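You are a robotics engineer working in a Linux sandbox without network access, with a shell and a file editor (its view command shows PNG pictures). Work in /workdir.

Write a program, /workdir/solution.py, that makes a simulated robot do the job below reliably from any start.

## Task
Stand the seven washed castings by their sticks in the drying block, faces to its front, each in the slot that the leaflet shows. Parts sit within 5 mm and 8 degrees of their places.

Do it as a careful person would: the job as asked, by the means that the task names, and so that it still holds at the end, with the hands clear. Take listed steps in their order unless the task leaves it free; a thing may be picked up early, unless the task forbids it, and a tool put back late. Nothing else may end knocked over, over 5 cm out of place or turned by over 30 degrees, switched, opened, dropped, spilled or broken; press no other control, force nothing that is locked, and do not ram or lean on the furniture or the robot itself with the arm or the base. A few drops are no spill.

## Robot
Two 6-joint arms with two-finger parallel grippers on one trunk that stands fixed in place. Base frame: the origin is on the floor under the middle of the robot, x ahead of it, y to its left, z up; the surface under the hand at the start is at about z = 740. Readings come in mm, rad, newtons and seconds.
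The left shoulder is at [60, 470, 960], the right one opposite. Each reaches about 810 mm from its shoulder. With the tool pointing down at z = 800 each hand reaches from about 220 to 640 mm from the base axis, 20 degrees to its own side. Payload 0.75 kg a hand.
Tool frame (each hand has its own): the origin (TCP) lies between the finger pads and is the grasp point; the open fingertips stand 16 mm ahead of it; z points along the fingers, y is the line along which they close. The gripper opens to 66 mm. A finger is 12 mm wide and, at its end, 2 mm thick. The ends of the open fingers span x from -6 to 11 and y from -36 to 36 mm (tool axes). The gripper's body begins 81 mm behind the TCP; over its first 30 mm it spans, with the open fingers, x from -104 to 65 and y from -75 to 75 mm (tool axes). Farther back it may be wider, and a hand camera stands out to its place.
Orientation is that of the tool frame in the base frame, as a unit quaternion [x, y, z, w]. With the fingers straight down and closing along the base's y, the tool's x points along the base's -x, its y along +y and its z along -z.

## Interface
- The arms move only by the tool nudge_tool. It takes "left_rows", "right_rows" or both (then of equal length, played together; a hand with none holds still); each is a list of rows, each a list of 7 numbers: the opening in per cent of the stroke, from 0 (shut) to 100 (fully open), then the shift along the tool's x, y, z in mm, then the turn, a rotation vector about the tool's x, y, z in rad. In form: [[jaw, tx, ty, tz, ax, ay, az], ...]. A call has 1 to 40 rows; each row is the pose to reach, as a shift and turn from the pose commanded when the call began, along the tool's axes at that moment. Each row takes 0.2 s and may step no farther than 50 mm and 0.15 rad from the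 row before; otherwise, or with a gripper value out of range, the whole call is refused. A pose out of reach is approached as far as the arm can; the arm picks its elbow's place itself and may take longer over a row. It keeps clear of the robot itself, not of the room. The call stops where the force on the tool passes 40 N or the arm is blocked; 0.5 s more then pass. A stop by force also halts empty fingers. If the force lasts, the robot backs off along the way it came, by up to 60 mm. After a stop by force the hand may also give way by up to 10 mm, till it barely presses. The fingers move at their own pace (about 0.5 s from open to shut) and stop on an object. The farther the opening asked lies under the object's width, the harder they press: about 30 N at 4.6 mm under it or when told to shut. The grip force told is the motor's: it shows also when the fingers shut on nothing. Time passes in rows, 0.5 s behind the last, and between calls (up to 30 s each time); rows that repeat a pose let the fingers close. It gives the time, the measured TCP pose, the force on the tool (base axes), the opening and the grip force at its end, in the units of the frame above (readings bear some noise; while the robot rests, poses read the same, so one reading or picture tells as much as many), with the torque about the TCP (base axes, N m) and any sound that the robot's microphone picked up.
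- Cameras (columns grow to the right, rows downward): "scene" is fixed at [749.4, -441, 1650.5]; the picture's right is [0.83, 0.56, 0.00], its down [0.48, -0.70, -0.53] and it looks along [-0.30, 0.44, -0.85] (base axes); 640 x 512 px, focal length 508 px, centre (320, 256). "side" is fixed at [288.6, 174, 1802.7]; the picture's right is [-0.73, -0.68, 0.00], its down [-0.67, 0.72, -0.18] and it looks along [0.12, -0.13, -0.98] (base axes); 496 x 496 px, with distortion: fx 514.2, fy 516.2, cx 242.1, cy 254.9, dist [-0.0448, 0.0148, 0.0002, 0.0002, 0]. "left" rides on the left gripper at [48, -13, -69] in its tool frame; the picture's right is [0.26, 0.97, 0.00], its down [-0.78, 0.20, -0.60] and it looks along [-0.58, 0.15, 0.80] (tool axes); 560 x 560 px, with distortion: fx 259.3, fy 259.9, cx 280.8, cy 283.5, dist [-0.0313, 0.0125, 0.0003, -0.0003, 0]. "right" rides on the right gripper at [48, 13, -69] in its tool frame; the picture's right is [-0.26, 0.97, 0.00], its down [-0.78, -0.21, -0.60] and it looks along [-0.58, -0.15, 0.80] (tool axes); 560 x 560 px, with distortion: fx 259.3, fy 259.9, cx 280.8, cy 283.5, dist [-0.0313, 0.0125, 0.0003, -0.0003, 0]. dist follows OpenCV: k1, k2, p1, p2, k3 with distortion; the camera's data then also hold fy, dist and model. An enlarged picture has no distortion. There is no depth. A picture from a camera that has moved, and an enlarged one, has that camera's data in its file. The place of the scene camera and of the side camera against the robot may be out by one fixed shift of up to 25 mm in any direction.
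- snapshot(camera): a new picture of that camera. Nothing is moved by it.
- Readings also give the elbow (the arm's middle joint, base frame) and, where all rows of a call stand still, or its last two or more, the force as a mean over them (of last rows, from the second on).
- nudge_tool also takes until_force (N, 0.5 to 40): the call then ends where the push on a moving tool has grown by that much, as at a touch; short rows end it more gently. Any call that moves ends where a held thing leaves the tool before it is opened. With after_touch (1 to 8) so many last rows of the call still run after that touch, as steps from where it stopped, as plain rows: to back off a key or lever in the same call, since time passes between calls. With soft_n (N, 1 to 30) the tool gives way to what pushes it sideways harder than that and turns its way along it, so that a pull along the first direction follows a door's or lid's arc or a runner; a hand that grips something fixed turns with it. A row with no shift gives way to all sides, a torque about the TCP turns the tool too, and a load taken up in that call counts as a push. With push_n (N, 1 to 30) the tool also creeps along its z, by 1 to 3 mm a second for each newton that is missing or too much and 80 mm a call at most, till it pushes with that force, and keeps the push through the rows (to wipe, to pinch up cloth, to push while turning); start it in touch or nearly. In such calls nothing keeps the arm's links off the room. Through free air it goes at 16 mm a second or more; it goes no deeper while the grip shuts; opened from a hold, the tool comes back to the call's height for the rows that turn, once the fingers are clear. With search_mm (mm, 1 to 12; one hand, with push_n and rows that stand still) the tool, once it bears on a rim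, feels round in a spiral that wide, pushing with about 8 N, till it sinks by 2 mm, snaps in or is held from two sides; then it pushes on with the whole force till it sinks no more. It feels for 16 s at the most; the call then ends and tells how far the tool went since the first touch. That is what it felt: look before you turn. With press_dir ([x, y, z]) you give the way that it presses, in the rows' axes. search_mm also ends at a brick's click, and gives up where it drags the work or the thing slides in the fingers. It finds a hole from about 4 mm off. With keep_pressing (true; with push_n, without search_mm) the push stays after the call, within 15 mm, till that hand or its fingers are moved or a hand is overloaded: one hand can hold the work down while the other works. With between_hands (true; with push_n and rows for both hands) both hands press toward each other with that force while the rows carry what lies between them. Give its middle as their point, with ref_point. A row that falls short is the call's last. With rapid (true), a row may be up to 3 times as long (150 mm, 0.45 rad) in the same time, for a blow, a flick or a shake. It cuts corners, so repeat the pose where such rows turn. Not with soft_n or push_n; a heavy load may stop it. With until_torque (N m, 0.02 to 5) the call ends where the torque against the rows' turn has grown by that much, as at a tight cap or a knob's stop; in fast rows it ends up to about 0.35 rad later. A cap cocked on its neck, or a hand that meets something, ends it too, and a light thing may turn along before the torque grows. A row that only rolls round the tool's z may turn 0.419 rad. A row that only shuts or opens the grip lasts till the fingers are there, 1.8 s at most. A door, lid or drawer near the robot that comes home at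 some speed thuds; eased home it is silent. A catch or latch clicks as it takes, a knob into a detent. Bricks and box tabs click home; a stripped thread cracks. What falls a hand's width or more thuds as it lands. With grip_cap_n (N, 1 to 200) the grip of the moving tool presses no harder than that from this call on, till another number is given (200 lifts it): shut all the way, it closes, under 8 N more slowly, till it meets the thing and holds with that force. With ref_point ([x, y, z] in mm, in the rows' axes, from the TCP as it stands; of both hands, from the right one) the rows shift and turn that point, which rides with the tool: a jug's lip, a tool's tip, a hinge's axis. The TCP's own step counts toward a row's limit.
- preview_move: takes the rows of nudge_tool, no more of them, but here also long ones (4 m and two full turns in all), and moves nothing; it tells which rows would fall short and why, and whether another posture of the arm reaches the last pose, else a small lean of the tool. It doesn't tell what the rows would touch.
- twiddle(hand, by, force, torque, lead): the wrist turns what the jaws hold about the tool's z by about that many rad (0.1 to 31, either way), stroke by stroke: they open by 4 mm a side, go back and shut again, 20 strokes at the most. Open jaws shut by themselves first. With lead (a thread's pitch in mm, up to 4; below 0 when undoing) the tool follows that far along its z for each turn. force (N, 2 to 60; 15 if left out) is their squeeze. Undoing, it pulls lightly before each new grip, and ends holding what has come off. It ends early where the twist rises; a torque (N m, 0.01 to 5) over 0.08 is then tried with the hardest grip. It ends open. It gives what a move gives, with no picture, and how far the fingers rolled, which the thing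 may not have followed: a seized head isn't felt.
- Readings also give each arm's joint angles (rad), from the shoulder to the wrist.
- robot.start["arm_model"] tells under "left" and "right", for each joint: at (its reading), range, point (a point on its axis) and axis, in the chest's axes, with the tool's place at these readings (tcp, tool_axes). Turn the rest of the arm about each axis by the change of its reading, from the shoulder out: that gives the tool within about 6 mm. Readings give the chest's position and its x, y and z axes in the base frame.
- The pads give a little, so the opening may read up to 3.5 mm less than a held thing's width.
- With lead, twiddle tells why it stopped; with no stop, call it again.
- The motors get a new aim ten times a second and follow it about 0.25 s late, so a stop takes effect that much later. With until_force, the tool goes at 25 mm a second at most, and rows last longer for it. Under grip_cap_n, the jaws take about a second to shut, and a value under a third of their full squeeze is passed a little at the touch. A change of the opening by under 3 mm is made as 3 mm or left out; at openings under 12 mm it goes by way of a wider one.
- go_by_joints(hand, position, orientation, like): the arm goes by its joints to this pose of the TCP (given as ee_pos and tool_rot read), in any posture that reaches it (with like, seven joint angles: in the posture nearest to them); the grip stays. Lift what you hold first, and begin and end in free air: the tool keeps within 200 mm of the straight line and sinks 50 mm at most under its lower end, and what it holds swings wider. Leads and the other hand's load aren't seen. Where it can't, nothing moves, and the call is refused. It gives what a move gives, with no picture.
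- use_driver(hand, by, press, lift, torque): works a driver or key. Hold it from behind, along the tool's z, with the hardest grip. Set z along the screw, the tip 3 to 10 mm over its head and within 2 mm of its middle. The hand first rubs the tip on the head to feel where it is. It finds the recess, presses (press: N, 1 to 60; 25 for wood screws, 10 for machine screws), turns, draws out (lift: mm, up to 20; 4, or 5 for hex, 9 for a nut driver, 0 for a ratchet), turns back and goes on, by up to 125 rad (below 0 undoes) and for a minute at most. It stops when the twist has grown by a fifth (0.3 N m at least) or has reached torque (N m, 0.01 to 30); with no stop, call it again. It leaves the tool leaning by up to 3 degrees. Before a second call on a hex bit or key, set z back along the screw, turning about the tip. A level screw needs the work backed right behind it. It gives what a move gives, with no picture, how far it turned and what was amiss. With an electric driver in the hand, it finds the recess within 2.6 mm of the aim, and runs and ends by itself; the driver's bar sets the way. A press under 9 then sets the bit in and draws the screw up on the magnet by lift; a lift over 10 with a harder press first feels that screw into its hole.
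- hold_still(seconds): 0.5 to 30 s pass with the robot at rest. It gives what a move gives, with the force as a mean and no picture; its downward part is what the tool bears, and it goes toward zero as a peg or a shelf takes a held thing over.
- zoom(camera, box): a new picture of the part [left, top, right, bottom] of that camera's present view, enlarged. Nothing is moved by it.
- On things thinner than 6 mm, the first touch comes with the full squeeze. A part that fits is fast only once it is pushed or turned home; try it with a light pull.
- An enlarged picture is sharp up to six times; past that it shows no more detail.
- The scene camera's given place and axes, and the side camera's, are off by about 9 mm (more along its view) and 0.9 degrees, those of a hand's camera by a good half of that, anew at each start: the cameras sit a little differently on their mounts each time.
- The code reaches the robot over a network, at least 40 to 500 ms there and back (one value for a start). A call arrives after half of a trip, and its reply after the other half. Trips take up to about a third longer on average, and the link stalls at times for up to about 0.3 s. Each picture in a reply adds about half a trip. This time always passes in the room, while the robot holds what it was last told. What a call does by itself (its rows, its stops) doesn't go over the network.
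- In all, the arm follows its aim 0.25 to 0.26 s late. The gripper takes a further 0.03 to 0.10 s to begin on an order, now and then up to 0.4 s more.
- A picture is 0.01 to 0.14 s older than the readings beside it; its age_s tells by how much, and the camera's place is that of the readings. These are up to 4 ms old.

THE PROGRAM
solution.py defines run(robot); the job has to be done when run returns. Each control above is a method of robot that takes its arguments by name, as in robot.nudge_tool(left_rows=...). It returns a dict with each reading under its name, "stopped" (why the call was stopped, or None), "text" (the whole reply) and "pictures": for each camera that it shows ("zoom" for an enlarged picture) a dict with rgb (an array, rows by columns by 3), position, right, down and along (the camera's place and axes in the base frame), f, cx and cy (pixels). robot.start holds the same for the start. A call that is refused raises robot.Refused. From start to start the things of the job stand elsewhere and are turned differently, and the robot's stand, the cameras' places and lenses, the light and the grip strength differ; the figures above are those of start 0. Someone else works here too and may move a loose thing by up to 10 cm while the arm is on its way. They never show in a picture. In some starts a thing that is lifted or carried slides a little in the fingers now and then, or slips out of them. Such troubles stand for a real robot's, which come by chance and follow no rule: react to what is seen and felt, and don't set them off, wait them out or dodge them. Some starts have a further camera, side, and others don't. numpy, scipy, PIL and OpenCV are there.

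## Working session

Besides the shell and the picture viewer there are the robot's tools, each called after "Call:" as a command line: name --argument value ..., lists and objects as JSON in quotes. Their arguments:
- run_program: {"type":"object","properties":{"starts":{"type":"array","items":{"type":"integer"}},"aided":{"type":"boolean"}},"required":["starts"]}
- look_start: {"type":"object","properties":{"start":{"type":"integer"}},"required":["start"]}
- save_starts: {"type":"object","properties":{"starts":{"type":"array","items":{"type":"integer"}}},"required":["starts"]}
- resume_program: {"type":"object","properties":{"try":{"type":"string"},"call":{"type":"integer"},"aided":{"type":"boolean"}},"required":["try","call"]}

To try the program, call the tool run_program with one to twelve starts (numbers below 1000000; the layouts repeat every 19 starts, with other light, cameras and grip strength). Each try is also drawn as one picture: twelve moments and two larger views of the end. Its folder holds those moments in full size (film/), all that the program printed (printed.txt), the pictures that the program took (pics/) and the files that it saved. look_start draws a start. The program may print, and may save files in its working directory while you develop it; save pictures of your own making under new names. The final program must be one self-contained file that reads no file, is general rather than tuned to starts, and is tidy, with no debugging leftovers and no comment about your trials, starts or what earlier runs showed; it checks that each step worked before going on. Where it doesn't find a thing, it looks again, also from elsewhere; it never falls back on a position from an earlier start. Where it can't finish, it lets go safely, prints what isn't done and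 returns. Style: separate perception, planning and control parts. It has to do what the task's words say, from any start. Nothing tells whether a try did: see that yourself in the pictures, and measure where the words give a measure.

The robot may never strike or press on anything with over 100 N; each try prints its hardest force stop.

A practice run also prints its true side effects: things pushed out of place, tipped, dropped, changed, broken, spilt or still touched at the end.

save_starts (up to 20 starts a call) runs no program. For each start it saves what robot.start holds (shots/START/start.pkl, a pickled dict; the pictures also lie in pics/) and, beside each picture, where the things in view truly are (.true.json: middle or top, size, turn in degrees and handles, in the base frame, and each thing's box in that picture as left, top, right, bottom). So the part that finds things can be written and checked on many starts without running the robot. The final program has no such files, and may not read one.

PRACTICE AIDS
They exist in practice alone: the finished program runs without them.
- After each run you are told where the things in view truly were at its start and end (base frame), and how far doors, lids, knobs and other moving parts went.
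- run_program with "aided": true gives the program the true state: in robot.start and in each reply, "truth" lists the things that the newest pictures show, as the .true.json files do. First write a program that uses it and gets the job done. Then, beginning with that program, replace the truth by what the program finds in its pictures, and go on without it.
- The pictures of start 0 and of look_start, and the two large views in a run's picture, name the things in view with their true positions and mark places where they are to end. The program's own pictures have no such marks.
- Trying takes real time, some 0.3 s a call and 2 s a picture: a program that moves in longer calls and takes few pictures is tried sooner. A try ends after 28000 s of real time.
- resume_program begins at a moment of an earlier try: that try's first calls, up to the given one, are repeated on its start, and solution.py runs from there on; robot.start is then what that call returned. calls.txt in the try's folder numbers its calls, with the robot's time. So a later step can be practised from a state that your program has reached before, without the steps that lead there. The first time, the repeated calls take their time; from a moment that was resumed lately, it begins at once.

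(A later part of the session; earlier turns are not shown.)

```bash
cd /workdir; cat src/60_arm.py; diff src_v10/36_find.py src/36_find.py
```

```text
# ======================================================================================================
# Control
# ======================================================================================================

# How far each joint comes to rest from its aim after turning forward (first row) and back: unloaded, and per kg m.
SLACK = np.array([[-2.2, -5.3, -2.0, -1.4, -3.0, -2.8], [3.4, 11.3, 17.0, 1.7, 3.4, 3.6]]) / 1000
SAG = np.array([[0, 10.4, 0, 153, 150, 0], [0, 38.6, 0, 153, 150, 0]]) / 1000
# How far each joint has to turn to be sure to slide, and how far it is shaken to keep it from sticking.
RUN_UP = np.array([7, 14, 12, 14, 14, 14]) / 1000
SHAKE = np.array([4.5, 0, 12, 7, 9, 7]) / 1000
SHOULDER = np.array([0, 1.0, 0, 0, 0, 0])
# A first guess at an arm's state (the base's x, y, z and yaw in the world, and six joint offsets), and its doubt.
FIRST_GUESS = np.r_[-420.0, np.zeros(9)]
FIRST_DOUBT = np.r_[60, 60, 3, np.array([3, 1.5, 2, 2, 3, 2, 2]) * DEG]
PICTURE_SIZE, MOST_ROWS = 560, 40
GENTLE_GRIP, FULL_GRIP = 4.0, 200.0


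class Trouble(Exception):
    """A step that didn't work."""


# A step can also fail in its sums, on a picture that shows too little.
MISHAPS = (Trouble, ValueError, ArithmeticError)


class Arm:
    """One arm with its hand and camera.

    Its readings are some degrees off, so it keeps an estimate of the base's place in the world and of each joint's
    offset, which every look at the mat or the block improves.  Its joints stick, so each aim is set off by the slack
    that the joint is known to have.  load is the (casting, hold) in its fingers, if any.
    """

    def __init__(self, robot, side):
        self.robot, self.side = robot, side
        self.sign = 1 if side == "left" else -1
        self.chain = Chain(robot.start["arm_model"][side], robot.start["chest position"])
        self.read(robot.start)
        self.aim, self.trim = self.joints, np.zeros((2, 6))
        self.jaws, self.load = FULL_OPENING, None
        self.lens = View(robot.start["pictures"][side], np.eye(4))
        self.told_mount = inverse(self.chain.pose(self.joints)) @ picture_pose(robot.start["pictures"][side])
        self.mount, self.cast = self.told_mount, None
        self.state, self.doubt = FIRST_GUESS, np.diag(FIRST_DOUBT ** 2)

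    # ---- where the arm is ----

    def read(self, reply):
        told = frame(reply[f"{self.side}_ee_pos"], Rotation.from_quat(reply[f"{self.side}_tool_rot"]).as_matrix())
        self.joints = self.chain.polish(told, np.array(reply[f"{self.side}_joint angles"])[Chain.USED])
        self.opening = reply[f"{self.side}_opening"]

    def base(self, state=None):
        x, y, z, yaw = (self.state if state is None else state)[:4]
        return flat(x, y, yaw, z)

    def pose_at(self, joints, state=None):
        state = self.state if state is None else state
        return self.base(state) @ self.chain.pose(joints + state[4:])

    def pose(self):
        return self.pose_at(self.joints)

    def own_side(self, x, y, z, lean):
        """A pose in the base frame, with y counted to this arm's side and the lean in degrees."""
        return pointing((x, self.sign * y, z), lean * DEG)

    def solve(self, pose):
        """The joint readings at which the tool is at this pose, or None."""
        joints = self.chain.solve(inverse(self.base()) @ pose)
        return None if joints is None else joints - self.state[4:]

    def joints_for(self, pose):
        joints = self.solve(pose)
        if joints is None:
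            raise Trouble(f"the {self.side} arm can't reach that far")
        return joints

    def spare_reach(self, pose):
        return self.chain.spare_reach(inverse(self.base()) @ pose)

    def camera_slopes(self, state):
        """The camera's pose in this state, and how it changes with the state."""
        camera = self.pose_at(self.joints, state) @ self.mount
        return camera, derivative(lambda s: difference(self.pose_at(self.joints, s) @ self.mount, camera), state,
                                  np.r_[np.full(3, 0.1), np.full(7, 1e-4)])

    def camera_doubt(self):
        slopes = self.camera_slopes(self.state)[1]
        return slopes @ self.doubt @ slopes.T

    def learn(self, seen, noise):
        """Take in a measured pose of the camera, unless it is beyond belief.  Gives whether it was taken in."""
        state = self.state
        for _ in range(3):
            camera, slopes = self.camera_slopes(state)
            surprise = difference(seen, camera) + slopes @ (state - self.state)
            firmness = np.linalg.inv(slopes @ self.doubt @ slopes.T + noise)
            gain = self.doubt @ slopes.T @ firmness
            state = self.state + gain @ surprise
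        trace("learn", self.side, (surprise * [1, 1, 1, 57.3, 57.3, 57.3]).round(2), round(surprise @ firmness @ surprise), (np.sqrt(np.diag(noise)) * [1, 1, 1, 57.3, 57.3, 57.3]).round(2))
        trace("fix", self.side, self.joints, seen, noise, self.mount)
        if surprise @ firmness @ surprise > 30:
            return False
        self.state, self.doubt = state, self.doubt - gain @ slopes @ self.doubt
        return True

    # ---- looking ----

    def box_around(self, points, margin=12):
        """The square part of the camera's picture that shows these points of the world."""
        pixels = np.clip(self.placed(self.lens).project(points), 0, PICTURE_SIZE)
        size = np.clip(np.ptp(pixels, axis=0).max() + 2 * margin, 94, PICTURE_SIZE)
        corner = np.clip((pixels.min(axis=0) + pixels.max(axis=0) - size) / 2, 0, PICTURE_SIZE - size)
        return [int(value) for value in (*corner, *(corner + size))]

    def picture(self, box=None):
        if box is None:
            picture = self.robot.snapshot(camera=self.side)["pictures"][self.side]
        else:
            picture = self.robot.zoom(camera=self.side, box=box)["pictures"]["zoom"]
        self.joints = self.chain.polish(picture_pose(picture) @ inverse(self.told_mount), self.joints)
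        trace("picture", self, picture)
        return picture

    def look(self, box=None):
        """A view, in the world frame, of all that the camera shows or of this part of it."""
        view = View(self.picture(box), self.pose() @ self.mount)
        hide_fingers(view, self.mount, self.opening)
        set_tones(view, mat_colour(view) if self.cast is None else self.cast)
        return view

    def look_at_stick(self, held):
        """A close view, in the tool frame, of a stick that is held like this."""
        ends = apply(self.pose() @ held, [(-6, 0, 0), (gripped_at(held), 0, 0)])
        return self.look(self.box_around(ends)).at(self.mount)

    def placed(self, view):
        """A view taken where the arm stands, at the camera's pose as it is now estimated."""
        return view.at(self.pose() @ self.mount)

    def fix_on_mat(self, view):
        """Learn where the arm is from a view of the mat."""
        found = locate_on_board(view, self.camera_doubt())
        return found is not None and self.learn(found[0], found[1] + spread_of(0.1, 0.03 * DEG))

    def fix_on_block(self, view, block):
        """Learn where the arm is from a view, past the held stick, of the marks on the block."""
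        shaft = apply(self.pose() @ self.load[1], at_height(rectangle((35, 0), (36, STICK_HALF_WIDTH + 1)), 0.0))
        found = locate_at_block(without_things(view, [shaft]), block, self.camera_doubt())
        return found is not None and self.learn(found[0], found[1] + spread_of(0.05, 0.02 * DEG))

    # ---- moving ----

    def call(self, control, **arguments):
        try:
            reply = control(**arguments)
        except self.robot.Refused as refusal:
            raise Trouble(f"the {self.side} arm refused to move: {refusal}") from refusal
        self.read(reply)
        return reply

    def play(self, aims, **options):
        """Command these joint aims, one a row or more where they lie far apart, and complain if the robot stops."""
        def rows_between(start, end):
            sizes = np.linalg.norm(difference(self.chain.pose(end), self.chain.pose(start)).reshape(2, 3), axis=1)
            return np.linspace(start, end, int((sizes / (45, 0.135)).max()) + 2)[1:]

        aims = np.vstack([rows_between(start, end) for start, end in zip((self.aim, *aims), aims)])
        for batch in np.split(aims, range(MOST_ROWS, len(aims), MOST_ROWS)):
            before, origin = self.joints, inverse(self.chain.pose(self.aim))
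            rows = [[100 * self.jaws / FULL_OPENING, *step[:3, 3].tolist(), *turn_vector(step[:3, :3]).tolist()]
                    for step in (origin @ self.chain.pose(aim) for aim in batch)]
            reply = self.call(self.robot.nudge_tool, **{f"{self.side}_rows": rows}, **options)
            self.aim = self.joints if reply["stopped"] else batch[-1]
            self.doubt[4:, 4:] += np.diag((0.7 * DEG) ** 2 * np.abs(self.joints - before) + (0.02 * DEG) ** 2)
            trace("play", self, reply)
            if reply["stopped"]:
                raise Trouble(f"the {self.side} arm was stopped: {reply['stopped']}")

    def jump(self, pose):
        """Go by the joints to a pose of the base frame, in free air."""
        joints = self.chain.solve(pose)
        if joints is None:
            raise Trouble(f"the {self.side} arm can't reach that far")
        self.call(self.robot.go_by_joints, hand=self.side, position=pose[:3, 3].tolist(),
                  orientation=Rotation.from_matrix(pose[:3, :3]).as_quat().tolist(),
                  like=np.insert(joints, 2, 0.0).tolist())
        self.aim = joints

    def regain_aim(self):
        """After a stop the robot's aim is only roughly known; a move by the joints makes it known again."""
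        self.jump(self.chain.pose(self.joints))

    def aim_for(self, joints, ways):
        """The aim at which the joints come to rest here, after turning forward (1) or back (-1); 0 is in between."""
        forward, back = SLACK + SAG * self.chain.loads(joints) + self.trim
        return joints - (forward + back) / 2 - ways * (forward - back) / 2

    def follow(self, path, pace, touching=False):
        """Go along a path of joint readings, at most pace mm a row.  In free air, learn from how its end is missed."""
        path = np.array([self.joints, *self.chain.paced([self.joints, *path], pace)])
        rows = np.arange(len(path))
        turns = path[np.minimum(rows + 2, rows[-1])] - path[np.maximum(rows - 3, 0)]
        aims = [self.aim_for(joints, np.tanh(turning / 0.002)) for joints, turning in zip(path, turns)]
        self.play(aims + aims[-1:])
        trace("follow", self.side, path[-1], turns[-1], self.joints, self.aim, self.trim, touching)
        if not touching:
            slid = np.array([turns[-1], -turns[-1]]) > 0.005
            self.trim = np.clip(self.trim + 0.7 * slid * (self.joints - path[-1]), -0.012, 0.012)

    def slide(self, *poses, pace, touching=False):
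        """Go straight through these poses."""
        self.follow([self.joints_for(pose) for pose in line_between(self.pose(), *poses)], pace, touching)

    def home_in(self, goal, near_enough):
        """Come down to the goal with a run-up of every joint, again and again till near_enough() says so."""
        joints = self.joints_for(goal)
        turns = joints - self.joints_for(raised(goal, 8))
        for _ in range(8):
            self.follow([joints - np.sign(turns) * np.maximum(np.abs(turns), RUN_UP)], 8)
            self.follow([joints], 6)
            if near_enough():
                return True
        return False

    def shoulder_way(self, point):
        """How a point of the tool moves for each rad that the shoulder alone bends forward."""
        return (apply(self.pose_at(self.joints + 0.001 * SHOULDER), point) - apply(self.pose(), point)) / 0.001

    def bow(self, drop, point=(0, 0, 0)):
        """Lower a point of the tool by the shoulder alone.  The other joints stay stuck, so its way is well known."""
        self.play([self.aim - SHOULDER * drop / self.shoulder_way(point)[2]] * 2)

    def bow_to(self, height, slack):
        """Bow until the tool is no more than slack over this height.  Gives whether it got there."""
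        for _ in range(4):
            if self.pose()[2, 3] < height + slack:
                break
            self.bow(self.pose()[2, 3] - height)
        trace("bow to", round(self.pose()[2, 3] - height, 1))
        return self.pose()[2, 3] < height + slack

    def press(self, goal):
        """Press down towards a pose.  All joints but the shoulder shake, so as to give way to what guides the load."""
        aim = self.aim_for(self.joints_for(goal), SHOULDER)
        self.play([aim + side * SHAKE for side in (0, 1, 1, -1, -1, 1, 1, -1, -1, 0, 0)])

    def relax(self):
        """Stop pressing on whatever the hand touches."""
        self.play([self.aim_for(self.joints, 0)] * 2)

    def draw_back(self):
        """Take the hand away: a load upwards, out of any slot, and level fingers out from under a casting."""
        tool = self.pose()
        level = tool[2, 2] > -0.6 and self.load is None
        self.slide(tool @ frame((0, 0, -35)) if level else raised(tool, 32), pace=8, touching=True)
        self.slide(shifted(self.pose(), (-30, 0, 25)), pace=15, touching=True)
        self.regain_aim()

    # ---- the fingers ----

    def holds_something(self):
        return self.jaws == 0 and self.opening > 0.5

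    def set_jaws(self, opening):
        self.jaws = opening
        self.play([self.aim] * 2)

    def pinch(self):
        """Shut the fingers gently, since a knock would roll a stick between them, and only then firmly."""
        self.jaws = 0
        self.play([self.aim] * 5, grip_cap_n=GENTLE_GRIP)
        self.play([self.aim] * 2, grip_cap_n=FULL_GRIP)

    def let_go(self, opening=GRIP_OPENING):
        self.load = None
        self.set_jaws(opening)

    def set_down(self, height):
        """The last way to be rid of a load: go down until it touches, or the tool is at this height, and let go."""
        while self.pose()[2, 3] > height + 5:
            last = self.pose()[2, 3]
            self.slide(raised(self.pose(), max(height - last, -12)), pace=4, touching=True)
            if self.pose()[2, 3] > last - 3:
                break
        self.relax()
        self.let_go()


161c161
<     return best if scores.max() > 0.9 else None
---
>     return best
166,178c166,178
<     start = view.pose
<     if np.sqrt(np.diag(doubt)[:3].max()) > 1.5:
<         shift = search_block_marks(view, block, np.clip(5 * np.sqrt(np.diag(doubt)[:3]), 6, 22))
<         if shift is None:
<             return None
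<         start = shifted(start, shift)
<     groups = block_groups(view.at(start), block, lambda change: (block, nudged(start, change)))
<     if len(groups) < 2:
<         return None
<     doubt = 4 * doubt + spread_of(1.0, 0.3 * DEG)
<     change, spread, shares = fit_edges(groups, doubt, (3.0, 2.0, 1.2, 0.7, 0.5), noise=0.12)
<     trace("block shares", np.round(shares, 2))
<     return (nudged(start, change), 9 * spread) if np.mean(shares[:2]) > 0.35 else None
---
>     def fit(start):
>         groups = block_groups(view.at(start), block, lambda change: (block, nudged(start, change)))
>         if len(groups) < 2:
>             return 0.0, None
>         change, spread, shares = fit_edges(groups, 4 * doubt + spread_of(1.0, 0.3 * DEG), (3.0, 2.0, 1.2, 0.7, 0.5),
>                                            noise=0.12)
>         trace("block shares", np.round(shares, 2))
>         return np.mean(shares[:2]), (nudged(start, change), 9 * spread)
> 
>     shift = search_block_marks(view, block, np.clip(5 * np.sqrt(np.diag(doubt)[:3]), 6, 22))
>     share, found = max(fit(shifted(view.pose, shift)), fit(view.pose), key=lambda rated: rated[0])
>     trace("keep", "share", share)
>     return found if share > 0.45 else None
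```

```bash
cd /workdir; cat src/38_held.py; ./lg.sh 029_start167 54 60 170; ./lg.sh 029_start167 88 106 170
```

```text
# ---- the casting in the hand ----

# How far a stick's pose is in doubt as the pads close on it, and afterwards, when it can only swing about them.
CLOSING_DOUBT = spread_of((2.0, 1.0, 0.02), np.array([0.1, 0.02, 2.0]) * DEG)
SWING_DOUBT = spread_of((0.03, 0.3, 0.03), np.array([0.3, 3.0, 1.0]) * DEG)
SLIGHT_SWING = 2 * DEG
# At this lean (see lean_of) a held stick points at the camera, and hardly shows.
END_ON = -60 * DEG


def fit_held(view, held, doubt):
    """Refine a hold from a view, in the tool frame, of the stick.  None if the stick isn't there.

    Light and blur make the stick look a little wider or narrower, so its width is left free.
    """
    along = gripped_at(held)
    points, ways = stick_silhouette(max(along - 4, 16), view.eye_in(held))
    outward, shafts = np.cross(ways, (0, 0, 1)), points[:, 0] > 2 * STICK_HALF_WIDTH

    def model(chosen):
        def edges(change):
            pose = moved_about(held, along, change[:6])
            return apply(pose, (points + change[6] * outward)[chosen]), ways[chosen] @ pose[:3, :3].T, view.pose
        return edges

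    groups = [(view, view.rgb, 8, model(chosen)) for chosen in (shafts, ~shafts)]
    change, _, shares = fit_edges(groups, block_diag(doubt, 0.15 ** 2), (2.5, 1.2, 0.6, 0.3), noise=0.08)
    found = moved_about(held, along, change[:6])
    inside_tip = apply(found, (points - 3 * outward)[~shafts])
    wooden = np.median(view.values_at(tint(view, "held stick"), inside_tip)) > 0.5
    trace("held", (change * [1, 1, 1, 57.3, 57.3, 57.3, 1]).round(2), np.round(shares, 2), wooden)
    return found if wooden and shares[0] > 0.42 and shares[1] > 0.35 else None


def unmoved(held, found):
    """Whether a stick that was found again lies as it was held, but for a slight swing."""
    return found is not None and abs(lean_of(found) - lean_of(held)) < SLIGHT_SWING


def hold_support(view, slopes, stick, casting, lean, roll, shifts):
    """How many pixels' worth of edges bear out the hold with this lean and roll, for each (along, 0, aside)."""
    pose, shifts = hold(lean, roll, 0, 0), shifts @ turn((roll, 0, 0))
    eye = view.eye_in(pose) + shifts.mean(axis=0)
    shaft = shaft_silhouette(stick_outline(casting.stick_top), 2.0, eye)
    points, ways = joined([shaft, casting_silhouette(casting, 4.0, 0.0, eye)])
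    on_stick = np.arange(len(points)) < len(shaft[0])
    spacing = np.where(on_stick, np.where(np.abs(ways[:, 0]) < 0.999, 1.0, 2.0), 4.0)

    def pixels_of(points):
        return view.project(apply(pose, points - shifts[:, None]))

    pixels = pixels_of(points)
    steps = pixels_of(points + ways) - pixels
    across = view.sample(slopes[0], pixels) * steps[..., 1:] - view.sample(slopes[1], pixels) * steps[..., :1]
    lengths = np.linalg.norm(steps, axis=-1)
    inside = view.sample(stick, pixels_of((points + np.cross((0, 0, 2), ways)) * (1, 1, 0)))
    weights = np.where(on_stick & (points[:, 0] < STICK_CLEAN), 0.3 + 0.7 * inside, 0.8)
    edges = np.minimum(np.linalg.norm(across, axis=-1), lengths) * weights
    return ((edges - 0.4 * lengths) * spacing * (view.sample(view.clear, pixels) > 0.99)).sum(axis=1)


def search_held(view, casting, before, flipped):
    """The rough hold of a casting that has slid, swung or rolled; flipped, the pads press its stick's faces."""
    stick = likeness(view, "held stick")

    def best(blur, leans, rolls, alongs, asides):
        slopes = [ndimage.gaussian_filter(view.tone * np.float32([0.4, 1, 1]), (blur, blur, 0), order=order)
                  * np.hypot(blur, 1.2) / 0.07 for order in ((0, 1, 0), (1, 0, 0))]
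        turns = np.array(list(itertools.product(leans, rolls)))
        shifts = np.array([(along, 0, aside) for along in alongs for aside in asides])
        scores = np.array([hold_support(view, slopes, stick, casting, *angles, shifts) for angles in turns])
        unlikely = np.abs(turns - (lean_of(before), np.arcsin(-before[1, 2]))) @ (0.15, 0.6) / DEG
        angles, shift = np.unravel_index(np.argmax(scores - unlikely[:, None]), scores.shape)
        trace("search held", np.round(turns[angles] / DEG), shifts[shift, ::2], round(scores[angles, shift]))
        return scores[angles, shift], (*turns[angles], *shifts[shift, ::2])

    rolls = np.array([-90, 90] if flipped else [-36, -24, -12, 0, 12, 24, 36]) * DEG
    score, rough = best(1.6, np.arange(-160, 60, 2.5) * DEG, rolls, np.arange(12, 76, 2.0), np.arange(-6, 9, 2.0))
    if score < (15 if flipped else 40):
        _, rough = best(1.6, END_ON + np.arange(-10, 11, 2.5) * DEG, rolls, [25.0], [0.0])
    reaches = (2.5 * DEG, 6 * DEG, 3.0, 1.5)
    return hold(*best(1.0, *(value + reach * np.linspace(-1, 1, 7) for value, reach in zip(rough, reaches)))[1])


# ---- the casting in its slot, and the whole scene ----

def goes_into_slot(view, block, casting, pose, high):
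    """Whether a view shows a stick's sides at this pose, from the slot up to that far from its tip.

    If it looks down on the block, the slot's frame has to show whole before the stick.
    """
    points, ways = stick_silhouette(high, view.eye_in(pose))
    shown = points[:, 0] > SLOT_DEPTH + 2
    shaft = casting_model(view, pose, high, points[shown], ways[shown])
    doubt = spread_of((0.01, 1.0, 1.0), np.array([0.5, 2.5, 2.0]) * DEG)
    _, _, (share,) = fit_edges([(view, view.rgb, 8, shaft)], doubt, (2.0, 1.0, 0.5, 0.3), noise=0.06)
    ends = np.add(casting.slot, [(-SLOT_FRAME_HALF[0], y) for y in (3, -3)])
    front, along = edges_of(ends, BLOCK_Z, 0.5, closed=False)
    front = apply(block, front)
    reach = 2.5 * view.focal[0] / np.linalg.norm(front[0] - view.pose[:3, 3])
    steps = edge_points(view, -np.log(view.rgb[..., 0] + 8), front, along @ block[:3, :3].T, reach, 1.5)[2]
    trace("shaft", np.round(share, 2), np.percentile(steps, 25).round(2))
    return share > 0.45 and (np.percentile(steps, 25) > 0.25 or view.pose[2, 3] < BLOCK_Z + 6)


def stands_in_slot(view, block, casting):
    """Whether a view shows the casting's outline where it belongs: upright, and down in its slot."""
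    pose = standing(block, casting)
    outline = casting_model(view, pose, SLOT_DEPTH, *casting_silhouette(casting, 2.5, 0.8, view.eye_in(pose)))
    doubt = spread_of((4.0, 1.0, 1.0), np.array([2.0, 1.5, 2.0]) * DEG)
    change, _, (share,) = fit_edges([(view, view.rgb, 15, outline)], doubt, (6.0, 3.0, 1.5, 1.0), noise=0.4)
    trace("standing", (change * [1, 1, 1, 57.3, 57.3, 57.3]).round(2), np.round(share, 2))
    return share > 0.68 and abs(change[0]) < 5 and np.abs(change[3:]).max() < 8 * DEG


def find_standing(views, block):
    """The castings that the views show standing in their slots."""
    def stands(casting):
        outline = apply(standing(block, casting), edges_of(casting.outline, FACE_Z, 5.0)[0])

        def drawback(view):
            return abs(view.pose[1, 3] - outline[:, 1].mean()) / 500 - view.sees(outline).mean()

        return any(stands_in_slot(view, block, casting) for view in sorted(views, key=drawback)[:2])

    return frozenset(filter(stands, CASTINGS))


def find_scene(views, before):
    """What the views show, or None without the block.  Castings that stood before still do, unless seen lying."""
    def past(block, castings):
        hulls = [apply(standing(block, casting), np.vstack(casting_points(casting))) for casting in castings]
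        return [without_things(view, hulls) for view in views]

    block = None if before.block is None else fit_block(past(before.block, before.done), before.block)
    block = find_block(views) if block is None else block
    if block is None:
        return None
    seen = find_standing(views, block)
    lying = find_castings(past(block, seen | before.done), [casting for casting in CASTINGS if casting not in seen])
    return functools.reduce(Scene.with_standing, (seen | before.done) - set(lying), Scene(block, lying))


  [p054 left f=259 tcp [ 33.3  41.2 848. ]]
standing [ 0.7  -0.1   1.21 -0.91 -2.68 -0.06] 1.0
MOVE 0 right 50 -10 [-109.43   31.04]
  t=360.1 left tcp [-128.8  407.1  968.8] o 23.8 F [1.1, -0.3, -3.1] e [  8  21  22  -5 -12   9]  
      miss [  6 -11  17   2 -11   8] turn [-142  -33  -21   59  178 -169]
  t=364.3 right tcp [-120.5  -52.5  883. ] o 23.8 F [-4.3, -5.3, -1.5] e [-5  2 15  6  3 -9]  
      miss [  0 -11  10   8   8  -7] turn [  56  128 -174  -23   40   55]
  t=367.1 right tcp [-80.8 -52.4 815.5] o 23.8 F [-3.6, -3.8, 1.4] e [ 0  6 12  3 13  3]  
      miss [-4  0  0  0  7 -2] turn [-19  61 -31  -4 -35 -11]
  [p055 right f=259 tcp [-80.4 -52.1 815.4]]
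learn right [-0.34 -0.06  0.24  0.14 -0.06 -0.09] 0 [0.81 0.51 0.54 0.13 0.37 0.11]
fit casting [-117.4  -49.6  761. ] [ 0.   0.  -0.1] [array([0.31, 0.73])]
  t=369.9 right tcp [-66.7 -48.3 784.2] o 23.8 F [-3.3, -5.3, 1.5] e [ 1 11  5  6 12  1]  
      miss [ 0  5 -7  2  1 -3] turn [-11  57 -32  -3 -28  -7]
  [p056 right f=259 tcp [-66.5 -48.1 784.5]]
learn right [ 0.1   0.16 -0.01 -0.   -0.12 -0.05] 0 [0.65 0.58 0.52 0.18 0.42 0.13]
fit casting [-116.6  -49.7  761. ] [-0.  -0.   0.1] [array([0.16, 0.74])]
  t=372.5 right tcp [-65.5 -46.7 776.7] o 23.8 F [0.8, 1.7, 2.0] e [  0   4   3   8   2 -10]  
      miss [  1  -6   0   4 -10  -3] turn [ -1  14   7  -4 -20   5]
  t=373.9 right tcp [-69.1 -44.2 779.3] o 23.8 F [0.3, -1.3, -3.8] e [-4 47 13 -3 -5  6]  
      miss [ 0  3  6 -2 -7  5] turn [  6  -5 -12   9  22 -10]
  t=375.8 right tcp [-66.4 -48.5 772.4] o 23.8 F [0.2, 1.3, 1.0] e [ 2  3  5  5 -1 -3]  
      miss [ 1 -2  2  2 -6  4] turn [ -6  10   5 -10  -8   8]
pick miss [-0.12  1.21  1.69]
  t=377.0 right tcp [-67.2 -49.6 769.1] o 23.8 F [-1.8, -1.9, 1.9] e [ 2  6  5  5  0 -2]  
bow to -1.6
  t=379.7 right tcp [-66.9 -51.  767.3] o 9.2 F [-0.3, -0.6, 3.5] e [ 2 10  5  0  2  2]  
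  t=381.4 right tcp [-66.8 -50.9 767.3] o 8.7 F [0.4, -0.6, 5.7] e [ 2 10  4  0  3  2]  
  [p057 right f=672 tcp [-66.6 -50.9 767.1]]
held [-0.58  0.19  0.   -0.   -0.   -0.16  0.04] [0.89 0.32] True
EVENT the left-hand stone wall's stick isn't between the fingers
  t=383.0 right tcp [-67.1 -51.2 767.2] o 23.8 F [-3.0, -3.6, 1.0] e [ 1 10  5  3  3 -4]  
  t=385.6 right tcp [-66.9 -50.  799. ] o 23.8 F [1.0, 1.9, -4.3] e [-2 48  8  3 -5 -5]  
      miss [ -1   2  -3   5  -2 -10] turn [  0 -22  -5   3  26  -5]
  t=387.7 right tcp [-95.7 -49.1 825. ] o 23.8 F [4.1, 5.0, -3.2] e [-5 45  2  4 -6 -4]  
      miss [-1  0 -3 -1 -2  0] turn [ 31 -66  64  -3   7  32]
  t=393.1 right tcp [-143.3 -394.1  969.9] o 23.8 F [2.5, 1.8, -0.1] e [-1 31 -3 -1 -5 -1]  
      miss [-3  6 -8  3  0 -6] turn [-163  -82    9   11   97 -162]
  t=395.7 left tcp [-90.4 380.6 952.2] o 66.1 F [-5.6, 1.3, -1.2] e [ 0  0 16 -1 -7 -5]  
      miss [-4 -5 -1  5  5 -5] turn [  -1  154 -149   34  134    0]
  [p058 left f=475 tcp [-90.7 380.5 952.6]]
learn left [-3.05 -0.33 -3.14  0.92  0.8   0.01] 1 [3.94 2.7  0.95 0.52 0.8  0.11]
  [p059 left f=259 tcp [-94.6 382.1 949.3]]
  t=399.4 left tcp [-90.6 229.6 950.6] o 66.1 F [-5.3, 3.8, -1.4] e [ 0  3 14 -8 -4  0]  
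      miss [ 4  0 -2 -4  4  6] turn [  97   84 -132   28   26   98]
  [p060 left f=475 tcp [-91.  229.3 951. ]]
  [p088 left f=695 tcp [-65.9 124.9 882.6]]
held [ 0.01 -0.32  0.   -0.07  1.12  0.04 -0.02] [1.   0.88] True
lay down [-109.43  -21.04  761.  ] -9.771934618022053 [ 0.  0. -0.] [-64.5  -39.17 770.04]
  t=594.8 left tcp [-66.1 123.3 883. ] o 8.7 F [-0.8, 1.0, -0.6] e [ 0 25  4  0  2  2]  
      miss [ 2  2 -5  2  2 -3] turn [0 0 0 0 0 0]
  t=598.2 left tcp [-91.4 -30.5 877.9] o 8.7 F [-5.3, 9.1, -1.9] e [-1 11  5  2  2  5]  
      miss [ 2  8 -8  5  2 -3] turn [  22   89 -167    6   74  -40]
  [p089 left f=695 tcp [-91.7 -30.3 878.2]]
held [ 0.01 -0.32  0.   -0.08  1.14  0.05 -0.02] [1. 1.] True
  [p090 left f=475 tcp [-91.7 -30.4 878.2]]
learn left [-1.98 -0.42  0.38  0.21 -0.17 -0.  ] 1 [1.06 0.92 0.73 0.2  0.32 0.12]
  t=602.4 left tcp [-64.6 -39.  798.6] o 8.7 F [-6.0, 7.3, 0.6] e [-2 16 -2  5  6 -6]  
      miss [ -2   7  -9   5   6 -12] turn [ -8  63 -63   0  -1  -7]
  t=605.0 left tcp [-64.1 -40.5 780.1] o 8.7 F [1.9, -2.5, 1.7] e [-3  2  5  7  4 -6]  
      miss [ -2 -12   0   8   4  -8] turn [  1  13   9  -3 -23   7]
  t=606.2 left tcp [-64.6 -38.  769.7] o 8.7 F [-2.3, 4.2, 3.6] e [-2 -3 17 -1 -9 -4]  
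bow to -0.0
  t=607.3 left tcp [-63.8 -40.1 773.6] o 8.7 F [3.4, -6.3, -0.4] e [-1 35 -9  1  7  1]  
  t=608.7 left tcp [-64.3 -39.2 770.6] o 23.8 F [5.1, -6.3, -0.4] e [-1 36 -2  1  1 -1]  
  t=610.6 left tcp [-63.9 -40.4 788. ] o 23.8 F [4.1, -5.3, -2.1] e [-3 53  8  4 -8 -8]  
      miss [ -1  -1   3   4 -10  -9] turn [  1 -19 -10   0  31   3]
  t=614.1 left tcp [-111.3  -19.4  880.9] o 23.8 F [3.2, -6.3, -0.9] e [ -4  40  22   4 -19  -6]  
      miss [ -2 -10  17   4 -14  -8] turn [ 16 -74  57  -3  21  16]
MOVE 2 right 50 25 None
  t=619.1 left tcp [-123.5  408.8  971.4] o 23.8 F [5.0, -1.8, -1.2] e [-6 29 -2  2 -5 -6]  
      miss [ -5  10 -12   2  10  -4] turn [-180  -68   29    4   62 -131]
  t=623.9 right tcp [-103.7  -21.7  878.9] o 23.8 F [-4.0, -4.2, -0.7] e [-2 10 10 -6 -1 -2]  
      miss [  1  10 -17   0   8   6] turn [  20  112 -181   33   65   69]
  t=626.5 right tcp [-70.6 -36.8 813.9] o 23.8 F [-6.7, -6.0, 1.2] e [ 3  7 17 -2  1  2]  
      miss [-1  0  1 -1 -2 -1] turn [-23  64 -39  -4 -16 -31]
  [p091 right f=259 tcp [-70.1 -37.3 813.3]]
learn right [-2.11 10.5   2.4   0.36 -0.18  0.13] 8 [1.32 0.57 0.3  0.18 0.48 0.14]
fit casting [-112.5  -21.7  761. ] [  0.   -0.  -22.1] [array([0.42, 0.42])]
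EVENT the left-hand brick wall isn't where it was
  t=628.1 right tcp [-72.6 -25.8 816.3] o 23.8 F [-6.8, -5.3, 0.9] e [ 2  7 17  0 -1  2]  
  t=630.5 right tcp [-71.7 -25.  847.8] o 23.8 F [3.1, 2.4, -2.3] e [ 1 58 -1 -4  3 -1]  
      miss [  0  10 -17   0   7   2] turn [  0 -15 -24   1  36  15]
  t=633.1 right tcp [-101.8  -26.4  872.8] o 23.8 F [7.7, 7.7, -0.2] e [-4 44  8 -4  2 -3]  
      miss [-2 -3  6  1  1  0] turn [ 17 -64  86   3 -26   7]
  t=638.9 right tcp [-143.2 -393.9  968.9] o 23.8 F [4.6, 1.3, 0.2] e [ 4 26 -1  0 -1  3]  
      miss [ 0  4 -4 -3 -4  1] turn [-139 -117   75  -37   -8 -177]
  t=641.9 left tcp [-14.7 378.8 972.6] o 66.1 F [-6.6, 1.8, -1.5] e [ 1 -3 18 -1 -3  0]  
      miss [  6 -14  11   0   6   4] turn [  -3  116 -161    7   77    0]
  [p092 left f=475 tcp [-14.6 378.8 973. ]]
learn left [-0.29  1.08 -0.88 -0.2  -0.03 -0.06] 0 [1.8  2.05 0.57 0.38 0.34 0.07]
  [p093 left f=259 tcp [-14.5 379.  972.4]]
  t=645.1 left tcp [-11.  260.7 970.7] o 66.1 F [-5.8, 4.2, -1.0] e [-2  0 15 -5  1 -4]  
      miss [ 1 -1  0 -4  6 -1] turn [ 115   94 -144   14   42  118]
  [p094 left f=475 tcp [-11.5 260.6 971. ]]
learn left [-0.37  0.51  0.03 -0.08 -0.01 -0.02] 0 [1.9  1.35 0.39 0.24 0.36 0.06]
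  [p095 left f=259 tcp [-11.6 260.8 971.1]]
  t=648.8 left tcp [ -9.4 138.6 968. ] o 66.1 F [-8.2, 5.6, -2.8] e [-1 11  6 -6  1  2]  
      miss [ 2  9 -9 -1  2  6] turn [  43   97 -172    6   70   50]
  [p096 left f=475 tcp [ -9.8 137.8 967.9]]
learn left [-0.57  0.17  0.45 -0.08 -0.01 -0.04] 0 [2.06 1.28 0.39 0.23 0.39 0.06]
  [p097 left f=259 tcp [-10.1 137.6 968.3]]
  t=654.3 left tcp [-125.1  406.7  970.8] o 66.1 F [4.0, -1.2, 0.5] e [-2 31 -3  2  3 -1]  
      miss [ 2  5 -5  3  5  4] turn [-136 -145  156  -12  -37 -136]
  t=657.5 right tcp [  -9.8 -379.8  971.2] o 65.8 F [-6.3, -0.6, -0.4] e [ 4  1 16 -1 -5  3]  
      miss [ 0 -3  0  1 -1  1] turn [  -7  113 -166    4   82  -12]
  [p098 right f=475 tcp [  -9.8 -379.8  970.8]]
learn right [-6.38 -8.82 -2.22  0.55  1.34 -0.02] 7 [2.18 1.99 0.54 0.38 0.42 0.08]
  [p099 right f=259 tcp [ -17. -386.  968.]]
  t=661.0 right tcp [  -8.2 -260.8  970.9] o 65.8 F [-5.7, -2.9, -1.7] e [-5 11  1 -2  8 -2]  
      miss [ -3   8 -16   0  12   2] turn [  99   69 -114    9   31  100]
  [p100 right f=475 tcp [  -8.1 -260.5  970.7]]
learn right [ 0.5  -3.69 -0.15  0.58  0.03  0.03] 3 [2.05 1.24 0.37 0.22 0.39 0.06]
  [p101 right f=259 tcp [  -7.5 -262.4  970.4]]
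  t=664.8 right tcp [ -12.5 -139.6  968.7] o 65.8 F [-6.6, -4.7, -2.8] e [-2  0 28  1 -7  1]  
      miss [  2 -10  23   3 -11   3] turn [  47   90 -161    4   67   53]
  [p102 right f=475 tcp [ -12.1 -139.8  968.2]]
learn right [-0.4  -1.26  0.68  0.27 -0.04  0.03] 1 [2.12 1.17 0.38 0.21 0.41 0.06]
  [p103 right f=259 tcp [ -12.2 -139.9  968.8]]
  t=670.3 right tcp [-146.3 -394.4  969. ] o 65.8 F [4.3, 1.9, 0.6] e [ 0 25  0  4  7 -3]  
      miss [-3 -1  0  2  6 -6] turn [-130 -148  161  -12  -41 -120]
block shares [0.76 1.   1.   0.95 0.89 0.94 1.   0.89 0.98 0.88 0.96 0.98 0.97 1.   0.95 0.99]
standing [-0.5  -0.35  0.11  0.71 -2.26 -1.19] 0.95
standing [-0.   -0.28  0.11  0.21 -0.07 -0.32] 0.52
standing [0. 0. 0. 0. 0. 0.] 0.0
standing [0. 0. 0. 0. 0. 0.] 0.0
standing [0. 0. 0. 0. 0. 0.] 0.0
standing [ 0.09  0.39  0.27 -0.58 -2.21  2.45] 0.94
standing [-1.8   0.74  0.01  0.2   3.47  0.98] 0.27
standing [-2.2   0.15  0.07  1.32  0.33  0.86] 0.11
standing [ 8.93  0.7   0.27  2.16  0.65 -0.12] 0.15
standing [-0.08  0.14 -0.25  0.85  0.78  0.77] 0.02
standing [ 1.75  0.91 -1.68 -0.47  2.14  1.15] 0.3
standing [ 2.16  0.37  0.61  1.5  -0.38 -0.16] 0.1
match right-hand stone wall 0.41 [-46.29 394.71] 0
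match bridge face 0.76 [ -56.22 -277.22] 0
match left-hand brick wall 0.73 [-106.29  -21.29] -24
match stone portal 0.65 [-56.32 394.68] 0
match brick portal 0.72 [-57.09 263.91] 0
match right-hand stone wall 0.3 [-106.29  -21.29] -24
match right-hand stone wall 0.29 [-106.29  -21.29] -25
scene [67.96 -0.09] [0, 1, 3] {6: array([ -56., -277.,  761.]), 2: array([-106.,  -21.,  761.]), 5: array([-57., 264., 761.]), 4: array([-56., 395., 761.])}
MOVE 2 right 50 25 None
  t=680.1 right tcp [-99.6 -22.5 879.4] o 23.8 F [-6.4, -7.7, -1.3] e [-3  8 11 -6 -3 -8]  
      miss [  0   5 -11  -1   0  -8] turn [  20  112 -181   33   63   72]
  t=682.7 right tcp [-69.  -37.3 815.7] o 23.8 F [-4.8, -5.2, 0.6] e [ 3  5 13 -3  4  0]  
      miss [ 2 -2 -1 -2  1  1] turn [-22  63 -35  -4 -15 -27]
  [p104 right f=259 tcp [-68.5 -37.6 815. ]]
learn right [-2.51 10.58  0.43 -0.08 -0.51  0.02] 9 [1.16 0.68 0.45 0.24 0.43 0.13]
fit casting [-112.2  -21.7  761. ] [ -0.   -0.  -22.1] [array([0.39, 0.45])]
EVENT the left-hand brick wall isn't where it was
  t=684.5 right tcp [-70.5 -27.1 815.8] o 23.8 F [-4.5, -4.2, 1.5] e [ 3  7  8 -3  6  1]  
  t=686.9 right tcp [-70.3 -27.1 847. ] o 23.8 F [-1.4, -0.9, -2.5] e [-1 59 -1 -2  6 -7]  
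      miss [ -1   9 -14   2   9  -1] turn [  0 -16 -23   0  36  15]
  t=689.5 right tcp [-99.9 -27.  872.8] o 23.8 F [6.4, 6.6, 0.1] e [ -4  53 -11  -5  13  -5]  
      miss [ -1   4 -11   1   9   1] turn [ 17 -63  83   3 -25   7]
  t=695.2 right tcp [-144.  -392.5  969.4] o 23.8 F [4.0, 2.1, 0.5] e [ 7 24 -4 -1  5 10]  
      miss [ 5 -1 -3 -4  0 10] turn [-135 -115   74  -36   -9 -176]
  t=697.6 left tcp [-51.8 378.9 938.8] o 66.1 F [-5.6, 1.2, -1.7] e [ 1  1 18 -2 -6  3]  
      miss [ 3 -4  9  3 -6  2] turn [   3  167 -158   11   31    6]
  [p105 left f=475 tcp [-52.1 378.9 938.9]]
learn left [ 0.86  0.22 -0.88  0.04 -0.11  0.09] 0 [1.08 1.71 0.59 0.35 0.24 0.09]
  [p106 left f=259 tcp [-50.9 379.2 938.2]]
```

```bash
cd /workdir; cat src/34_board.py; cat rl.py; ls runs/029_start167/pics | head -5
```

```text
# ---- the camera's pose, from the grid on the board ----

def mat_mask(view):
    tone = cv2.GaussianBlur(view.tone, (0, 0), 1.1)
    return (np.hypot(tone[..., 1], tone[..., 2]) < 0.085) & (tone[..., 0] > -0.9) & (view.clear > 0.99)


def grid_points(view, mask):
    """Points on thin bright lines: their rays, the normals of the planes through those lines, their strengths."""
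    sigma = float(np.clip(0.7 * view.focal[0] / (view.pose[2, 3] - BOARD_Z), 1.1, 3.0))
    grey = np.log(view.rgb.mean(axis=2) + 8)
    gx, gy, xx, xy, yy = (ndimage.gaussian_filter(grey, sigma, order=order)
                          for order in ((0, 1), (1, 0), (0, 2), (1, 1), (2, 0)))
    spread = np.hypot((xx - yy) / 2, xy)
    across, lengthwise = spread - (xx + yy) / 2, spread + (xx + yy) / 2
    angle = 0.5 * np.arctan2(*(ndimage.gaussian_filter(part, 1.5 * sigma) for part in (-2 * xy, yy - xx)))
    normal = np.stack([np.cos(angle), np.sin(angle)], axis=-1)
    offset = (gx * normal[..., 0] + gy * normal[..., 1]) / np.maximum(across, 1e-9)
    keep = (ndimage.binary_erosion(mask, iterations=int(2 * sigma) + 1) & (np.abs(offset) < 0.55)
            & (across * sigma ** 2 > 0.004) & (np.abs(lengthwise) < 0.5 * across))
    normal = normal[keep]
    pixels, ways = np.argwhere(keep)[:, ::-1] + offset[keep][:, None] * normal, normal[:, ::-1] * (-1, 1)
    around = np.array([0, -3, 3])[:, None, None, None] * normal + np.arange(-4, 5, 2)[:, None, None] * ways
    middle, *sides = np.median(view.sample(ndimage.gaussian_filter(grey, 0.7 * sigma), pixels + sigma * around), axis=1)
    strength = middle - np.maximum(*sides)
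    if (strength > 0.01).sum() < 200:
        return None
    rays = view.rays(pixels)
    planes = unit(np.cross(rays, view.rays(pixels + ways)))
    spots = on_plane(view.pose, rays, BOARD_Z)
    strength *= np.linalg.norm(spots - view.pose[:3, 3], axis=1) < 1.8 * (view.pose[2, 3] - BOARD_Z)
    strength *= np.abs(spots[:, 0]) < BOARD_HALF[0] - 14
    best = np.argsort(-strength)[:min(6000, (strength > max(0.01, 0.2 * np.percentile(strength, 90))).sum())]
    return (rays[best], planes[best], strength[best]) if len(best) >= 200 else None


def fit_grid(camera, doubt, rays, planes):
    """Fit the grid to points on its lines; None if it doesn't fit.

    Gives the camera's pose up to whole squares, that pose's covariance, and for each point its axis, the number of
    its line and whether it is on that line.
    """
    index = np.arange(len(rays))
    normals, sights = planes @ camera[:3, :3].T, unit(rays) @ camera[:3, :3].T
    runs = np.argmin(np.abs(normals[:, :2]), axis=1)
    axis = 1 - runs

    def slants(angles):
        rotation = turn(angles).T
        return (normals @ rotation)[index, runs] / np.sqrt(1 - (sights @ rotation)[index, runs] ** 2)

    def squares(change):
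        spots = on_plane(nudged(camera, change), rays, BOARD_Z)[index, axis]
        return (spots - GRID_ORIGIN[axis]) / GRID_PITCH

    def phases(free, chosen):
        waves = chosen * np.exp(2j * np.pi * squares(np.r_[0, 0, free]))
        return np.array([waves[axis == 0].sum(), waves[axis == 1].sum()]) / chosen.sum()

    def discord(free, chosen):
        return free @ np.linalg.solve(doubt[2:, 2:], free) / 2 - 40 * np.abs(phases(free, chosen)).sum()

    def misses(change):
        return ((squares(change) + 0.5) % 1 - 0.5) * GRID_PITCH

    def refined(free, chosen):
        simplex = np.vstack([free, free + np.diag([1.5, *np.full(3, 0.4 * DEG)])])
        return minimize(discord, free, args=(chosen,), method="Nelder-Mead",
                        options=dict(initial_simplex=simplex, xatol=0.1, fatol=0.01)).x

    angles = settle(slants, np.zeros(3), doubt[3:, 3:] / 15, 0.03)[0]
    straight = np.abs(slants(angles)) < 0.2
    if straight.sum() < 150:
        return None
    spots = on_plane(camera, rays, BOARD_Z)
    distance = np.linalg.norm(spots - np.median(spots[straight], axis=0), axis=1)
    inner = straight & (distance <= np.percentile(distance[straight], 40))
    starts = np.array([np.r_[share * (camera[2, 3] - BOARD_Z), angles] for share in np.arange(-0.2, 0.2, 0.004)])
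    discords = np.array([discord(start, inner) for start in starts])
    dips = [k for k in np.argsort(discords) if discords[k] == discords[max(k - 2, 0):k + 3].min()]
    starts = [np.zeros(4), *starts[dips[:2]], *(refined(start, inner) for start in starts[dips[:3]])]
    free = min((refined(start, straight) for start in starts), key=lambda free: discord(free, straight))
    change = np.r_[-np.angle(phases(free, straight)) / (2 * np.pi) * GRID_PITCH, free]
    good = straight & (np.abs(misses(change)) < 1.2)
    if good.mean() < 0.45 or min(good[axis == 0].sum(), good[axis == 1].sum()) < 60:
        return None
    fit = least_squares(lambda change: misses(change)[good], change, loss="cauchy", f_scale=0.5,
                        x_scale=[1] * 3 + [0.01] * 3)
    spread = np.linalg.pinv(fit.jac.T @ fit.jac) * 0.35 ** 2 * good.sum() / 40
    return nudged(camera, fit.x), spread, axis, np.round(squares(fit.x)).astype(int), good


def board_landmarks():
    """Pairs of points, one on the mat and one just off it, along the board's rim and the rails."""
    points, ways = along_line(rectangle((0, 0), BOARD_HALF), 8)
    outward = ways[:, ::-1] * (1, -1)
    on_mat, off_mat = [at_height(points - 4 * outward, BOARD_Z)], [at_height(points + 7 * outward, BOARD_Z)]
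    for outline in rail_outlines():
        points, ways = along_line(outline, 4)
        outward = ways[:, ::-1] * (1, -1)
        on_mat.append(at_height(points + 9 * outward, RAIL_Z))
        off_mat.append(at_height(points - 4 * outward, RAIL_Z))
    return np.vstack(on_mat), np.vstack(off_mat)


def locate_on_board(view, doubt):
    """The camera's pose from the mat's grid, and its covariance; or None.  doubt is that of the view's own pose.

    The bold lines, the board's rim and the rails tell which square is which.
    """
    mask = mat_mask(view)
    lines = grid_points(view, mask)
    fit = lines and fit_grid(view.pose, doubt + spread_of(1.0, 0.3 * DEG), *lines[:2])
    if fit is None:
        return None
    strength, (camera, spread, axis, line, good) = lines[2], fit
    stray = 4 + 1.5 * np.sqrt(np.diag(doubt)[:2].max())
    bold = np.zeros((2, BOLD_EVERY))
    for a, k in itertools.product(range(2), range(BOLD_EVERY)):
        chosen = good & (axis == a) & ((line + k) % BOLD_EVERY == 0)
        if chosen.sum() > 15:
            bold[a, k] = np.log(np.median(strength[chosen]) / np.median(strength[good & (axis == a)]))
    on_mat, off_mat = board_landmarks()
    mat = mask.astype(np.float32)
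    other = view.clear * (1 - mat)

    def stepped(steps):
        return shifted(camera, GRID_PITCH * np.r_[steps, 0])

    def score(steps):
        moved = view.at(stepped(steps))
        on, off = moved.project(on_mat), moved.project(off_mat)
        agreement = (view.sample(mat, on) * view.sample(other, off) - view.sample(mat, off)).sum()
        boldness = bold[0, steps[0] % BOLD_EVERY] + bold[1, steps[1] % BOLD_EVERY]
        strayed = np.linalg.norm(moved.pose[:2, 3] - view.pose[:2, 3]) / stray
        return agreement / 12 + 15 * boldness - strayed ** 2 / 2

    reach = int(3 * stray / GRID_PITCH) + 1
    return stepped(max(itertools.product(range(-reach, reach + 1), repeat=2), key=score)), spread


import pickle,cv2,numpy as np, sol
from sol import *
from mont import mont
np.set_printoptions(suppress=True,linewidth=200,precision=2)
class Run:
    def __init__(s,name):
        s.dir='/workdir/runs/'+name; s.log=pickle.load(open(s.dir+'/log.pkl','rb')); s.pics={}
        for k,e in enumerate(s.log):
            if e[0]=='picture':
                nxt=s.log[k+1] if k+1<len(s.log) else ('',)
                s.pics[e[1]]=dict(side=e[2],meta=e[3],tool=e[4],mount=e[5],opening=e[6],cast=e[7],joints=e[8],doubt=e[9],seen=nxt[3] if nxt[0]=='fix' else None)
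    def view(s,n):
        p=s.pics[n]; pic=dict(p['meta'],rgb=cv2.imread(f'{s.dir}/p{n:03d}.png')[...,::-1])
        v=View(pic,p['tool']@p['mount'] if p['seen'] is None else p['seen']); hide_fingers(v,p['mount'],p['opening']); set_tones(v,mat_colour(v) if p['cast'] is None else p['cast']); return v
def bgr(v): return np.ascontiguousarray(v.rgb[...,::-1]).astype(np.uint8)
def grey(a): return np.repeat((np.clip(a,0,1)*255).astype(np.uint8)[...,None],3,2)
def dots(im,uv,col=(0,255,0),r=1.2):
    for u in np.reshape(uv,(-1,2)): cv2.circle(im,tuple(int(x) for x in u*16),int(r*16),col,-1,cv2.LINE_AA,4)
    return im
000_left.json
000_left.png
000_right.json
000_right.png
000_scene.json
```

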